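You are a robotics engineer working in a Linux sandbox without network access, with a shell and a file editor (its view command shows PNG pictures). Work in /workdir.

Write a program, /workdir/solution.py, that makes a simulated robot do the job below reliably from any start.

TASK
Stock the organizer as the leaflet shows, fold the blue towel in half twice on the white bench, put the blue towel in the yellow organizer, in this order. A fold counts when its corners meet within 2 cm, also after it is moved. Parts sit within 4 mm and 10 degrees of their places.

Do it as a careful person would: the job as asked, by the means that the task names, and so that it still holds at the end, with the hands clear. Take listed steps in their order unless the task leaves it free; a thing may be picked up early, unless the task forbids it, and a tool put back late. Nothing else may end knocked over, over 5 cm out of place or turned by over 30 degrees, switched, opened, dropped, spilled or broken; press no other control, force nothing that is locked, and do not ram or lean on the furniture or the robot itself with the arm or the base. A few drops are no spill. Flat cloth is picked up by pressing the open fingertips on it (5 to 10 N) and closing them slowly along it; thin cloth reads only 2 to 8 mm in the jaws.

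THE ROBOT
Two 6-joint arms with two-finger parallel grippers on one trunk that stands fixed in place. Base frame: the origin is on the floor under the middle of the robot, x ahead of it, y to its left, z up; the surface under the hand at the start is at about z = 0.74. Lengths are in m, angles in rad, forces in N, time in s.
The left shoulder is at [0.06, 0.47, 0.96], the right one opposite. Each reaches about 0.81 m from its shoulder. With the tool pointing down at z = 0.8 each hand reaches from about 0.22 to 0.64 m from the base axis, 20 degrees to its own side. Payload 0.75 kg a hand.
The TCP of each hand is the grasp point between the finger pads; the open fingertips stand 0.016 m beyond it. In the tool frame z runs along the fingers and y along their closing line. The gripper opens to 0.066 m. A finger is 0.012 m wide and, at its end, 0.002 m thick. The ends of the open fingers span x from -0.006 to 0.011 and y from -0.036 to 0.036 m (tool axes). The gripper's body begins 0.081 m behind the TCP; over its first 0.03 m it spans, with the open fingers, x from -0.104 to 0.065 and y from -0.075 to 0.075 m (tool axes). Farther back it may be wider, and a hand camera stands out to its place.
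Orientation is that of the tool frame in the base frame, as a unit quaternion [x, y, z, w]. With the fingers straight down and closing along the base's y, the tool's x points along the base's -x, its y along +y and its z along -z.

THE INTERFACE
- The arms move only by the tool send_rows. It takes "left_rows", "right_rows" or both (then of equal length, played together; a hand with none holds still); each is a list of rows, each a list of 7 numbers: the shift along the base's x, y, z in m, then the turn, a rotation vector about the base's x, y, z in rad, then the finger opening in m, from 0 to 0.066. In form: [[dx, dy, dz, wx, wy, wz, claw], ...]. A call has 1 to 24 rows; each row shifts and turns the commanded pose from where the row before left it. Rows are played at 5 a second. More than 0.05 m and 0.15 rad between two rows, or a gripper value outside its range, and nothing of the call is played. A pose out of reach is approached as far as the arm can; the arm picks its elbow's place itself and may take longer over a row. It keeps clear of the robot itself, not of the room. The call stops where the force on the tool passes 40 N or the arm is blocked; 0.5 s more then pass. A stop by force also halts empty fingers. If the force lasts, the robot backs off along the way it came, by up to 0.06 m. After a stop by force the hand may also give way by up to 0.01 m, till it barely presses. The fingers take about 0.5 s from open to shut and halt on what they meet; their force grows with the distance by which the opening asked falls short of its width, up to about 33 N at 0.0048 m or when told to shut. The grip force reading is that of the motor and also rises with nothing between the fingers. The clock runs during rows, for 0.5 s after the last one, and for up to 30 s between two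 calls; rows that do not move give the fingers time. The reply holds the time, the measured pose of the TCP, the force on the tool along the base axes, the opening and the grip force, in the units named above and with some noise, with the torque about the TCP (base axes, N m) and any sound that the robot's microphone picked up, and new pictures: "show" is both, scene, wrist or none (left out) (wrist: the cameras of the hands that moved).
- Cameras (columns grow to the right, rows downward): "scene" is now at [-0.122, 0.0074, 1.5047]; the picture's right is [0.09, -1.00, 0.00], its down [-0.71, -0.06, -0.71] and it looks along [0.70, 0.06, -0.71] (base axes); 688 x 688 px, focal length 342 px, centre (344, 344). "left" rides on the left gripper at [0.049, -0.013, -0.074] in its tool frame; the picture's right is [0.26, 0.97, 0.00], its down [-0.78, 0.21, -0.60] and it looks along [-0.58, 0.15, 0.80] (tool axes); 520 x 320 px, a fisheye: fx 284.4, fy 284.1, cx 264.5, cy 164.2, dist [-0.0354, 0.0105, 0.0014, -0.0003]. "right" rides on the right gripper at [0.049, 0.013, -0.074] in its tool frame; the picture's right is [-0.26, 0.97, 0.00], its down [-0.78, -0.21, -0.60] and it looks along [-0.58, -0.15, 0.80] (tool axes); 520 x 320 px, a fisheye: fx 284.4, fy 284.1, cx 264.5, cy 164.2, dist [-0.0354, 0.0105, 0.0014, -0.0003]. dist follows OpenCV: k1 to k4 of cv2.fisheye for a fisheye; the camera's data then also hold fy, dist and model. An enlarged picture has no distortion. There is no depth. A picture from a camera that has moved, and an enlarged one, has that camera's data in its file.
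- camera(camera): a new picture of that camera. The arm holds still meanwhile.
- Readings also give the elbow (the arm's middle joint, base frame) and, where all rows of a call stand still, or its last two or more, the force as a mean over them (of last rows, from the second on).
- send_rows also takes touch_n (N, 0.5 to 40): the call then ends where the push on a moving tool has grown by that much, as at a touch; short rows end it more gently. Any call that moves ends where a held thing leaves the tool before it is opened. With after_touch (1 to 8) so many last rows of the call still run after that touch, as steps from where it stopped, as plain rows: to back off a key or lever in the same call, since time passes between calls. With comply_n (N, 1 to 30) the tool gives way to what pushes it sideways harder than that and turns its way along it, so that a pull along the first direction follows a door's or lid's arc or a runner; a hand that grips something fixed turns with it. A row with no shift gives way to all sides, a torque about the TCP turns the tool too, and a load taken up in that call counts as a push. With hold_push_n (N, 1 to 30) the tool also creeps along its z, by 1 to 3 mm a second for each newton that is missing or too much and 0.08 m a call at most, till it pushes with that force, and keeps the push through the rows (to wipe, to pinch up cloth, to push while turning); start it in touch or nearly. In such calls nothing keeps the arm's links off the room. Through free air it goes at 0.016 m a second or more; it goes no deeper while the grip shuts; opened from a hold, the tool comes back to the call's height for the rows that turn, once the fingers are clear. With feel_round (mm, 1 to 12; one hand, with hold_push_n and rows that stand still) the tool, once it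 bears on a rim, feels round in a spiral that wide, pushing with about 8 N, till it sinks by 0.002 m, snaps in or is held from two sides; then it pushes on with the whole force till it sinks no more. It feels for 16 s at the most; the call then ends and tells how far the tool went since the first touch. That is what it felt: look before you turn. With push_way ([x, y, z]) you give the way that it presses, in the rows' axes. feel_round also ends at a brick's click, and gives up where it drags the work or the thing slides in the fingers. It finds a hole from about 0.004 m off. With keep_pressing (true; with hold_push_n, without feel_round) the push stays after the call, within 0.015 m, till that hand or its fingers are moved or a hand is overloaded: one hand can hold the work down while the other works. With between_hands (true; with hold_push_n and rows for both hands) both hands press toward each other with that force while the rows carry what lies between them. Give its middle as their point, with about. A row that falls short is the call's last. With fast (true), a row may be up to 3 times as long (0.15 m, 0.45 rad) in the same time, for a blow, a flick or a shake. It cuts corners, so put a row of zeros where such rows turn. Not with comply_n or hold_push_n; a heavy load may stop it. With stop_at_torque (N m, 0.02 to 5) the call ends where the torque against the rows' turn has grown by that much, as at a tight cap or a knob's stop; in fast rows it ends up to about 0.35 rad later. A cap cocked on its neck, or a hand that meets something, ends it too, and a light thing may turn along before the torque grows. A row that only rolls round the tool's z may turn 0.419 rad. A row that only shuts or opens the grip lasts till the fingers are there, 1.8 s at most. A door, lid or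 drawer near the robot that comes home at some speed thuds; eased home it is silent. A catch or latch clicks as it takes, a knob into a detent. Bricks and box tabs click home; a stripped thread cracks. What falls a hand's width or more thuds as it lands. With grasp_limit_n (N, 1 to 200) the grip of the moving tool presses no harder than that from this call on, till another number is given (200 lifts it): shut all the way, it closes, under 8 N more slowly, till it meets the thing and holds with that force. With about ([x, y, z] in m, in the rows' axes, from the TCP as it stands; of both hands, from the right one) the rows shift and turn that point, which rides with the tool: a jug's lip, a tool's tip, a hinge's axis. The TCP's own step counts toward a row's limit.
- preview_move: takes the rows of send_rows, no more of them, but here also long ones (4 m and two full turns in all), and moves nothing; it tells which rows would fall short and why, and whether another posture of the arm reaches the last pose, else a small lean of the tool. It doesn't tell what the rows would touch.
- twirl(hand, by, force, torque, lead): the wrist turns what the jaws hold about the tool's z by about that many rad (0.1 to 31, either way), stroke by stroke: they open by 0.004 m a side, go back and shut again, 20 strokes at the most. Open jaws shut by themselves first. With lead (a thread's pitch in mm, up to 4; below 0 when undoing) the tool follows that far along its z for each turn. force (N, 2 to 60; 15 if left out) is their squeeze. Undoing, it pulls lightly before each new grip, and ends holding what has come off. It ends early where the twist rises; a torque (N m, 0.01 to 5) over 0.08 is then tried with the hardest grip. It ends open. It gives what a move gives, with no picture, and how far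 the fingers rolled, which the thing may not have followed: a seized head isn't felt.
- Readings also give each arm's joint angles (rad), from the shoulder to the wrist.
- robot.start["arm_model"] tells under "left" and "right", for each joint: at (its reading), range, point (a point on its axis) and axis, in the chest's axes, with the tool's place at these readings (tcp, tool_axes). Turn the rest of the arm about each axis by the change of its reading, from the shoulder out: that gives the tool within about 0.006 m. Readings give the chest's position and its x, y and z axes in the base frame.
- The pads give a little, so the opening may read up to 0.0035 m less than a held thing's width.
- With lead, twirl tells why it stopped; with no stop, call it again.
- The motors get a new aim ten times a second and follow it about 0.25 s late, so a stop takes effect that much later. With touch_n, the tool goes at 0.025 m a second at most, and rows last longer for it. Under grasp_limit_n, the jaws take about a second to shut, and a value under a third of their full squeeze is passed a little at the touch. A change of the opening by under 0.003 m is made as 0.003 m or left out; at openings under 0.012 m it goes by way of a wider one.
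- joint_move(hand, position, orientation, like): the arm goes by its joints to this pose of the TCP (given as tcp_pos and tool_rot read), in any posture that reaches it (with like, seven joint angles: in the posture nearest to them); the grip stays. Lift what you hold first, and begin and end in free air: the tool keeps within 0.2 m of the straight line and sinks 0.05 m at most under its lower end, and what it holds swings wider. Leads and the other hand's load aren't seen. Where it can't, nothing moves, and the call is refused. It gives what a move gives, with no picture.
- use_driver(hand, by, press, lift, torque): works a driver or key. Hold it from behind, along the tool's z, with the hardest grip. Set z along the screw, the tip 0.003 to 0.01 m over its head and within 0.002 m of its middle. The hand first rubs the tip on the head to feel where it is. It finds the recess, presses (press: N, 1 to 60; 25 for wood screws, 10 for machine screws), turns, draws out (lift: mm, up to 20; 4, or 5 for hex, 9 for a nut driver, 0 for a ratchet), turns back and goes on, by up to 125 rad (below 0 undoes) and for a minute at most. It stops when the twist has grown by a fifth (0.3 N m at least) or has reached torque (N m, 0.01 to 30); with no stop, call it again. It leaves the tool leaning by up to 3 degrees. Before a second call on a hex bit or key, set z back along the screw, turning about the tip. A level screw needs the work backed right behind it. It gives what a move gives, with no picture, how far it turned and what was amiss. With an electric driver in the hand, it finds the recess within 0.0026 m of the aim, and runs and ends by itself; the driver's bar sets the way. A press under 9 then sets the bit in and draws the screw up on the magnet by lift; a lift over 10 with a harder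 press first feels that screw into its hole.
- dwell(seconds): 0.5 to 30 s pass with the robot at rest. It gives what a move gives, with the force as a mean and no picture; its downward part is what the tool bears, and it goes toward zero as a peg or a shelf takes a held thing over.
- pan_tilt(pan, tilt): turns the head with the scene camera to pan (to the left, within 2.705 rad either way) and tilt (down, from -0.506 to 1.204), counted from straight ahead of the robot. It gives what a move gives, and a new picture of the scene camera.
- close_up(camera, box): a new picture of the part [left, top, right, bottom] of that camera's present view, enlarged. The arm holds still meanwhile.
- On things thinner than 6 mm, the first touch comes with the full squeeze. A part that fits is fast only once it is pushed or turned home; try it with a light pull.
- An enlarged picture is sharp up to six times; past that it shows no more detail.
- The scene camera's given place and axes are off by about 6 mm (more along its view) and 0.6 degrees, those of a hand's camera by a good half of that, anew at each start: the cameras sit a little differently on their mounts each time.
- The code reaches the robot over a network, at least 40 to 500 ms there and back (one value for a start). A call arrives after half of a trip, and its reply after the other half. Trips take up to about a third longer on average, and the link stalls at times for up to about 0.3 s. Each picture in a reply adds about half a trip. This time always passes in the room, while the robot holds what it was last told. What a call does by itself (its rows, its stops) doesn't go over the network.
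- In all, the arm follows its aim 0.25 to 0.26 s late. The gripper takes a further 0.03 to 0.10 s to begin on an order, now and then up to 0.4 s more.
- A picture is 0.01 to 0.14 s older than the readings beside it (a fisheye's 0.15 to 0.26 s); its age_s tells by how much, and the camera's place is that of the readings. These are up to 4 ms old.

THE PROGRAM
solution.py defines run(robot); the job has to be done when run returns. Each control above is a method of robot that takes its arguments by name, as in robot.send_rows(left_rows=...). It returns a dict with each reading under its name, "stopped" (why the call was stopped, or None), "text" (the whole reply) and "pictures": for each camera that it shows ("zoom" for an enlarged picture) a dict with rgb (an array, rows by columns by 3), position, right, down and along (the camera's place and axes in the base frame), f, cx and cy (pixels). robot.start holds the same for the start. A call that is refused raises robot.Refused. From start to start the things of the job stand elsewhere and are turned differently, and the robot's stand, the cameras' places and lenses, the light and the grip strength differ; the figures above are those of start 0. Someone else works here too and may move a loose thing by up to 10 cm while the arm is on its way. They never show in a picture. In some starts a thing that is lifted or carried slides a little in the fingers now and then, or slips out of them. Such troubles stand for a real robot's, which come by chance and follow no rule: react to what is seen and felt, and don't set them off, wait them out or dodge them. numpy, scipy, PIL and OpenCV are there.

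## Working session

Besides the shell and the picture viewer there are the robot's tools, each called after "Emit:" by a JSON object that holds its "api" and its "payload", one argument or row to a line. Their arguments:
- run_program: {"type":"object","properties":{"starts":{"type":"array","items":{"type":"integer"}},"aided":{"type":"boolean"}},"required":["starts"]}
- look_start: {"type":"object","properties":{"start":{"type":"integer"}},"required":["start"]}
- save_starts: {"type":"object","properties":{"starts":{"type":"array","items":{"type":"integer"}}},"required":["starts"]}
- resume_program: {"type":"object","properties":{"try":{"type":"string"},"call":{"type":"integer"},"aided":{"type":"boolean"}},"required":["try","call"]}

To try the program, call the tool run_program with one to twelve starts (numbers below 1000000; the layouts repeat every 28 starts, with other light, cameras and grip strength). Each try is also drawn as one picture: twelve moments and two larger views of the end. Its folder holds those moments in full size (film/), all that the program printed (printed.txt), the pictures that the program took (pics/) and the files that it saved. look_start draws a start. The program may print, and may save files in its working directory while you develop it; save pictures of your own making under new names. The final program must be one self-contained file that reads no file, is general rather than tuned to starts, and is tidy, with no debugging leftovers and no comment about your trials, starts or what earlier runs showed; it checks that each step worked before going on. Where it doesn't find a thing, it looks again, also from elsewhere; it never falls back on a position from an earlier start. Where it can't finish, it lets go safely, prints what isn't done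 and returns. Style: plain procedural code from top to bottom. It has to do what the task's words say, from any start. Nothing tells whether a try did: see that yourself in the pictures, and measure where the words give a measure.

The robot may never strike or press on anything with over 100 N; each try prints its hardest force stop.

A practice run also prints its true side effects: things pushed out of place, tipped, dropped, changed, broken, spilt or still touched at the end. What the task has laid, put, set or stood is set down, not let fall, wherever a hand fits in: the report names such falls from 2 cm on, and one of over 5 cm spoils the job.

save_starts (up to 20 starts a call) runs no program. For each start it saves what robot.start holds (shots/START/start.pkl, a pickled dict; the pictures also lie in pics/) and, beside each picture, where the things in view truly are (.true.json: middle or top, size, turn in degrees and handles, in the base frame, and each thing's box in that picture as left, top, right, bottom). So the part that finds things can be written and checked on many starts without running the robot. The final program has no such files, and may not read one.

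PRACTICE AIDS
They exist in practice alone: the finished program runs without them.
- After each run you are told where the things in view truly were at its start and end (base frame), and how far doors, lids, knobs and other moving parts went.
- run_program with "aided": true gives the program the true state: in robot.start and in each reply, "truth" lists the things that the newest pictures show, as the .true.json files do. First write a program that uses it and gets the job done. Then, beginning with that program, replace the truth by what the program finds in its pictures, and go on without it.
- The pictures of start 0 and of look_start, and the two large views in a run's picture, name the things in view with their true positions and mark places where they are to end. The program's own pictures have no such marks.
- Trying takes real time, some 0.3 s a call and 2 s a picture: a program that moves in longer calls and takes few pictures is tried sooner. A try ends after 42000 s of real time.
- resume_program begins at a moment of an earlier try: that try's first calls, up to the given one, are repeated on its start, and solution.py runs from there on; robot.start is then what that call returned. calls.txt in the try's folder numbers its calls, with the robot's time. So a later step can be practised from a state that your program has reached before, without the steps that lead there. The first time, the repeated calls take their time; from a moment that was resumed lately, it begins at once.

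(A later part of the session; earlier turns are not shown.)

```bash
cd /workdir; for s in 2 3 5 10 12 14 20; do echo "== $s"; grep -E "seed (left|right)|first low|LAID 2|FOLD2|middle 2" runs/120_start$s/log.txt | cut -c1-150; done; cat /tmp/f1t.py | head -30; python3 /tmp/f1t.py 120
```

```text
== 2
194   first low 294 top 293 near[0,3,1] far[-1,5,1]
210    seed left low 244 top 241 near[0,4,1] far[-3,4,1] [0.0034, 0.0501]
227    seed right low 251 top 249 near[0,2,1] far[-2,4,1] [0.0034, 0.0057]
229    middle 2 [-2, -21, 2] [2, 19, 3] [0.26, 0.6] [124] [163] [0.0034, 0.0057]
241 LAID 2 - MAX 15 0-1[-15,-1,2] 2-1[-13,-5,0] 3-1[-15,-4,1] 0-2[-2,4,2] 3-2[-2,1,1] 0-3[0,3,1] [122] [126]
249 FOLD2 MAX 16 0-1[-16,-2,2] 2-1[-13,-5,0] 3-1[-15,-3,1] 0-2[-3,3,2] 3-2[-2,2,1] 0-3[-1,1,1] True
483   first low 290 top 293 near[-8,-6,2] far[-5,-2,-2]
496    seed left low 246 top 268 near[-12,-5,2] far[10,-8,2] [0.0024, 0.0501]
515    seed left low 247 top 278 near[-12,-5,2] far[19,-14,4] [0.0022, 0.0501]
532    seed left low 245 top 283 near[-11,-4,2] far[27,-19,4] [0.0022, 0.0501]
547    seed right low 251 top 285 near[-9,-5,0] far[25,-16,3] [0.0022, 0.0071]
549    middle 2 [-14, -10, 2] [0, 20, 3] [0.26, 0.6] [134] [163] [0.0022, 0.0071]
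== 3
676   first low 294 top 289 near[7,5,2] far[2,2,1]
684    seed left low 245 top 237 near[9,3,0] far[1,3,1] [0.003, 0.0503]
698    seed right low 254 top 246 near[8,3,1] far[0,-1,2] [0.003, 0.0068]
700    middle 2 [-2, -19, 4] [0, 21, 3] [0.26, 0.6] [122] [162] [0.0029, 0.0019]
710 LAID 2 - MAX 14 1-0[4,2,0] 3-0[6,-11,3] 3-1[2,-13,3] 0-2[-8,-2,2] 1-2[-4,0,2] 3-2[-2,-13,5] [124] [125]
718 FOLD2 MAX 14 1-0[5,2,0] 3-0[8,-10,3] 3-1[3,-12,3] 0-2[-12,-3,1] 1-2[-7,-1,1] 3-2[-4,-13,4] True
== 5
806   first low 296 top 294 near[-2,1,3] far[-4,5,-1]
816    seed left low 250 top 243 near[0,2,1] far[-7,2,0] [0.0033, 0.0504]
827    seed right low 259 top 252 near[0,2,2] far[-7,2,0] [0.0033, 0.0039]
828    middle 2 [-4, -17, 3] [3, 19, 3] [0.26, 0.6] [133] [168] [0.0033, 0.0039]
839 LAID 2 - MAX 12 1-0[0,-1,1] 2-0[1,1,3] 2-1[1,2,2] 0-3[-11,-5,1] 1-3[-11,-6,2] 2-3[-10,-4,4] [131] [131]
847 FOLD2 MAX 12 1-0[0,-1,2] 2-0[1,0,4] 2-1[1,1,2] 0-3[-11,-5,1] 1-3[-11,-6,3] 2-3[-10,-5,5] True
== 10
276   first low 290 top 289 near[-6,4,3] far[-7,2,6]
290    seed left low 238 top 230 near[-3,6,2] far[-11,1,6] [0.0062, 0.0497]
308    seed right low 234 top 226 near[-4,3,2] far[-12,0,5] [0.0031, 0.0041]
309    middle 2 [-2, -20, 3] [1, 22, 3] [0.26, 0.6] [123] [166] [0.0031, 0.0041]
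320 LAID 2 - MAX 34 1-0[-1,-6,4] 2-0[-4,-2,6] 3-0[29,7,0] 2-1[-3,4,2] 1-3[-30,-13,4] 2-3[-33,-9,6] [129] [129]
327 FOLD2 MAX 36 1-0[-4,-6,4] 2-0[-1,-1,5] 3-0[31,2,0] 2-1[3,5,1] 1-3[-35,-8,4] 2-3[-32,-3,5] False
538   first low 288 top 289 near[-5,-5,1] far[-4,-6,-6]
552    seed left low 234 top 241 near[-9,-3,0] far[-2,-6,-8] [0.0031, 0.0504]
569    seed right low 244 top 248 near[-8,-3,0] far[-4,-4,-7] [0.0031, 0.0043]
570    middle 2 [-1, -20, 3] [2, 17, 3] [0.26, 0.6] [129] [166] [0.0031, 0.0043]
581 LAID 2 - MAX 12 0-1[-8,-2,1] 3-1[2,2,0] 0-2[-7,-7,7] 1-2[1,-5,6] 3-2[3,-3,6] 0-3[-10,-4,1] [129] [129]
589 FOLD2 MAX 12 0-1[-8,-2,1] 3-1[3,2,0] 0-2[-8,-7,7] 1-2[0,-5,6] 3-2[3,-3,6] 0-3[-11,-4,1] True
903   first low 289 top 284 near[12,-1,12] far[7,-4,8]
== 12
378   first low 296 top 294 near[-2,4,6] far[-4,3,0]
390    seed left low 243 top 231 near[-1,4,7] far[-13,3,1] [0.0027, 0.0503]
404    seed right low 257 top 248 near[-2,1,7] far[-11,2,2] [0.0027, 0.0009]
406    middle 2 [-3, -19, 4] [2, 20, 3] [0.26, 0.6] [126] [164] [0.0027, 0.0009]
== 14
681   first low 292 top 284 near[1,2,3] far[-7,-1,2]
693    seed left low 241 top 232 near[2,3,3] far[-7,-1,2] [0.0032, 0.0497]
705    seed right low 249 top 240 near[1,2,2] far[-8,-1,2] [0.0032, 0.0035]
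706    middle 2 [-3, -17, 4] [3, 21, 3] [0.26, 0.6] [126] [164] [0.0032, 0.0035]
717 LAID 2 - MAX 13 0-1[-11,2,6] 2-1[-11,1,0] 3-1[-13,0,1] 0-2[0,1,6] 3-2[-2,-1,1] 0-3[2,2,5] [122] [127]
724 FOLD2 MAX 13 0-1[-11,2,7] 2-1[-11,1,0] 3-1[-13,0,1] 0-2[0,1,7] 3-2[-2,-1,1] 0-3[2,2,6] True
== 20
183   first low 286 top 289 near[0,6,5] far[3,1,3]
195    seed left low 240 top 240 near[2,5,1] far[2,2,4] [0.0058, 0.0496]
207    seed right low 246 top 249 near[0,3,1] far[3,2,3] [0.0027, 0.0027]
209    middle 2 [-3, -21, 3] [1, 19, 3] [0.26, 0.6] [127] [167] [0.0027, 0.0027]
220 LAID 2 - MAX 23 1-0[-4,7,6] 2-0[-19,-4,4] 3-0[-18,-11,0] 1-2[15,11,2] 1-3[14,18,6] 2-3[-1,7,4] [125] [130]
227 FOLD2 MAX 22 1-0[-5,7,7] 2-0[-18,-3,5] 3-0[-18,-10,0] 1-2[13,10,2] 1-3[13,17,7] 2-3[0,7,5] False
import glob,re,sys,numpy as np,ast
for r in sys.argv[1:]:
  for d in sorted(glob.glob(f'runs/{r}_start*'),key=lambda d:int(d.split('start')[1])):
    L=open(d+'/log.txt').read().split('\n')
    for i,l in enumerate(L):
        m=re.match(r'(\d+) TOP (\d+) fold \S+ (\[.*\])',l)
        if not m: continue
        T=np.array(ast.literal_eval(m.group(3))).reshape(4,3); o=np.argsort(T[:,0]); near=sorted(o[:2],key=lambda k:-T[k,1]); far=sorted(o[2:],key=lambda k:-T[k,1])
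        half=[x for x in L[max(0,i-6):i] if '  half' in x][-1]; mid=None; sh=[]
        for x in L[i+1:i+40]:
            if 'middle 1' in x: mid=re.findall(r'\[[^\]]*\]',x)
            if ' shut ' in x and 'SLOW' not in x: sh=re.findall(r'\[[^\]]*\]',x)
            m2=re.match(r'(\d+) TOP (\d+) F1 \S+ (\[.*\])',x)
            if m2 and mid:
                U=np.array(ast.literal_eval(m2.group(3))).reshape(4,3); acc=[y for y in L[i+1:i+45] if 'FOLD1' in y][0].split()[-1]
                e=T[near[0]]-T[near[1]]; ang=np.degrees(np.arctan2(e[0],e[1]))
                sl=T[far[0]]-T[near[0]]; sr=T[far[1]]-T[near[1]]
                print(d[5:].replace('_start','.'),m.group(2),'w' if int(mid[4][1:-1])<310 else 'n','x',T[near,0].mean().round(),'ang %3.0f'%ang,'sides %3.0f %3.0f'%(np.degrees(np.arctan2(-sl[1],sl[0])),np.degrees(np.arctan2(-sr[1],sr[0]))),'len',re.findall(r'\[[^\]]*\]',half)[-1],'err',mid[0].split(',')[0][1:],mid[1].split(',')[0][1:],'lean',mid[2].split(',')[1][:-1],'  L',(U[near[0]]-U[far[0]])[:2],'R',(U[near[1]]-U[far[1]])[:2],acc); break
            if 'LOOK' in x: print(d[5:],m.group(2),'no grip'); break
120.2 3 w x 274.0 ang  -2 sides  -1  -2 len [343] err -4 -3 lean  0.48   L [-7 -2] R [-3  1] True
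120.2 13 w x 306.0 ang  -7 sides  -5  -7 len [320] err -2 -4 lean  0.64   L [-4  5] R [-4  8] True
120.3 17 w x 300.0 ang  -7 sides  -4 -11 len [310] err -2 -5 lean  0.5   L [ -3 -14] R [ 17 -11] False
120.3 21 w x 336.0 ang  -5 sides  -2  -6 len [306] err -3 -5 lean  0.64   L [-3  1] R [-6  6] True
120.5 17 w x 332.0 ang  -7 sides  -6 -18 len [318] err -3 -5 lean  0.74   L [-9 17] R [-73 -71] False
120.5 21 w x 310.0 ang  -7 sides  -5  -7 len [301] err -3 -5 lean  0.88   L [-6 21] R [-33  23] False
120.5 25 w x 312.0 ang   3 sides   7   1 len [310] err -6 0 lean  0.52   L [-6 -4] R [-1 -2] True
120.6 4 w x 354.0 ang  -2 sides  -2  -2 len [340] err -2 0 lean  0.64   L [-2  1] R [-14   3] False
120_start6 21 no grip
120_start6 22 no grip
120.7 3 w x 302.0 ang -13 sides  -4 -15 len [333] err 2 -7 lean  0.52   L [1 6] R [-14   8] False
120.7 7 w x 310.0 ang   5 sides   9   6 len [304] err -10 -1 lean  0.52   L [-4 -4] R [ 6 -8] False
120.10 7 w x 292.0 ang  -9 sides  -9 -10 len [339] err -2 -6 lean  0.64   L [-4 -8] R [-3 -7] True
120.10 18 w x 304.0 ang  -5 sides   1  -5 len [326] err -6 -3 lean  0.74   L [-7  5] R [-3  6] True
120.10 32 w x 298.0 ang   1 sides   5   4 len [342] err -4 -2 lean  0.56   L [2 7] R [ 1 14] True
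120.12 10 w x 316.0 ang   3 sides   3  -1 len [300] err -3 -4 lean  0.64   L [-4 -3] R [-4 -2] True
120.14 22 w x 285.0 ang  -5 sides  -6  -9 len [338] err -2 -7 lean  0.46   L [-2 -9] R [-1  0] True
120.20 3 w x 340.0 ang -16 sides -10 -20 len [338] err 4 -8 lean  0.64   L [-1  5] R [-7  1] True
120.24 11 w x 294.0 ang   4 sides   7   6 len [305] err -7 -2 lean  0.44   L [-3 19] R [-35  21] False
120_start24 15 no grip
120.24 18 w x 302.0 ang   4 sides   9   6 len [304] err -6 -1 lean  0.38   L [-1 24] R [-64  17] False
```

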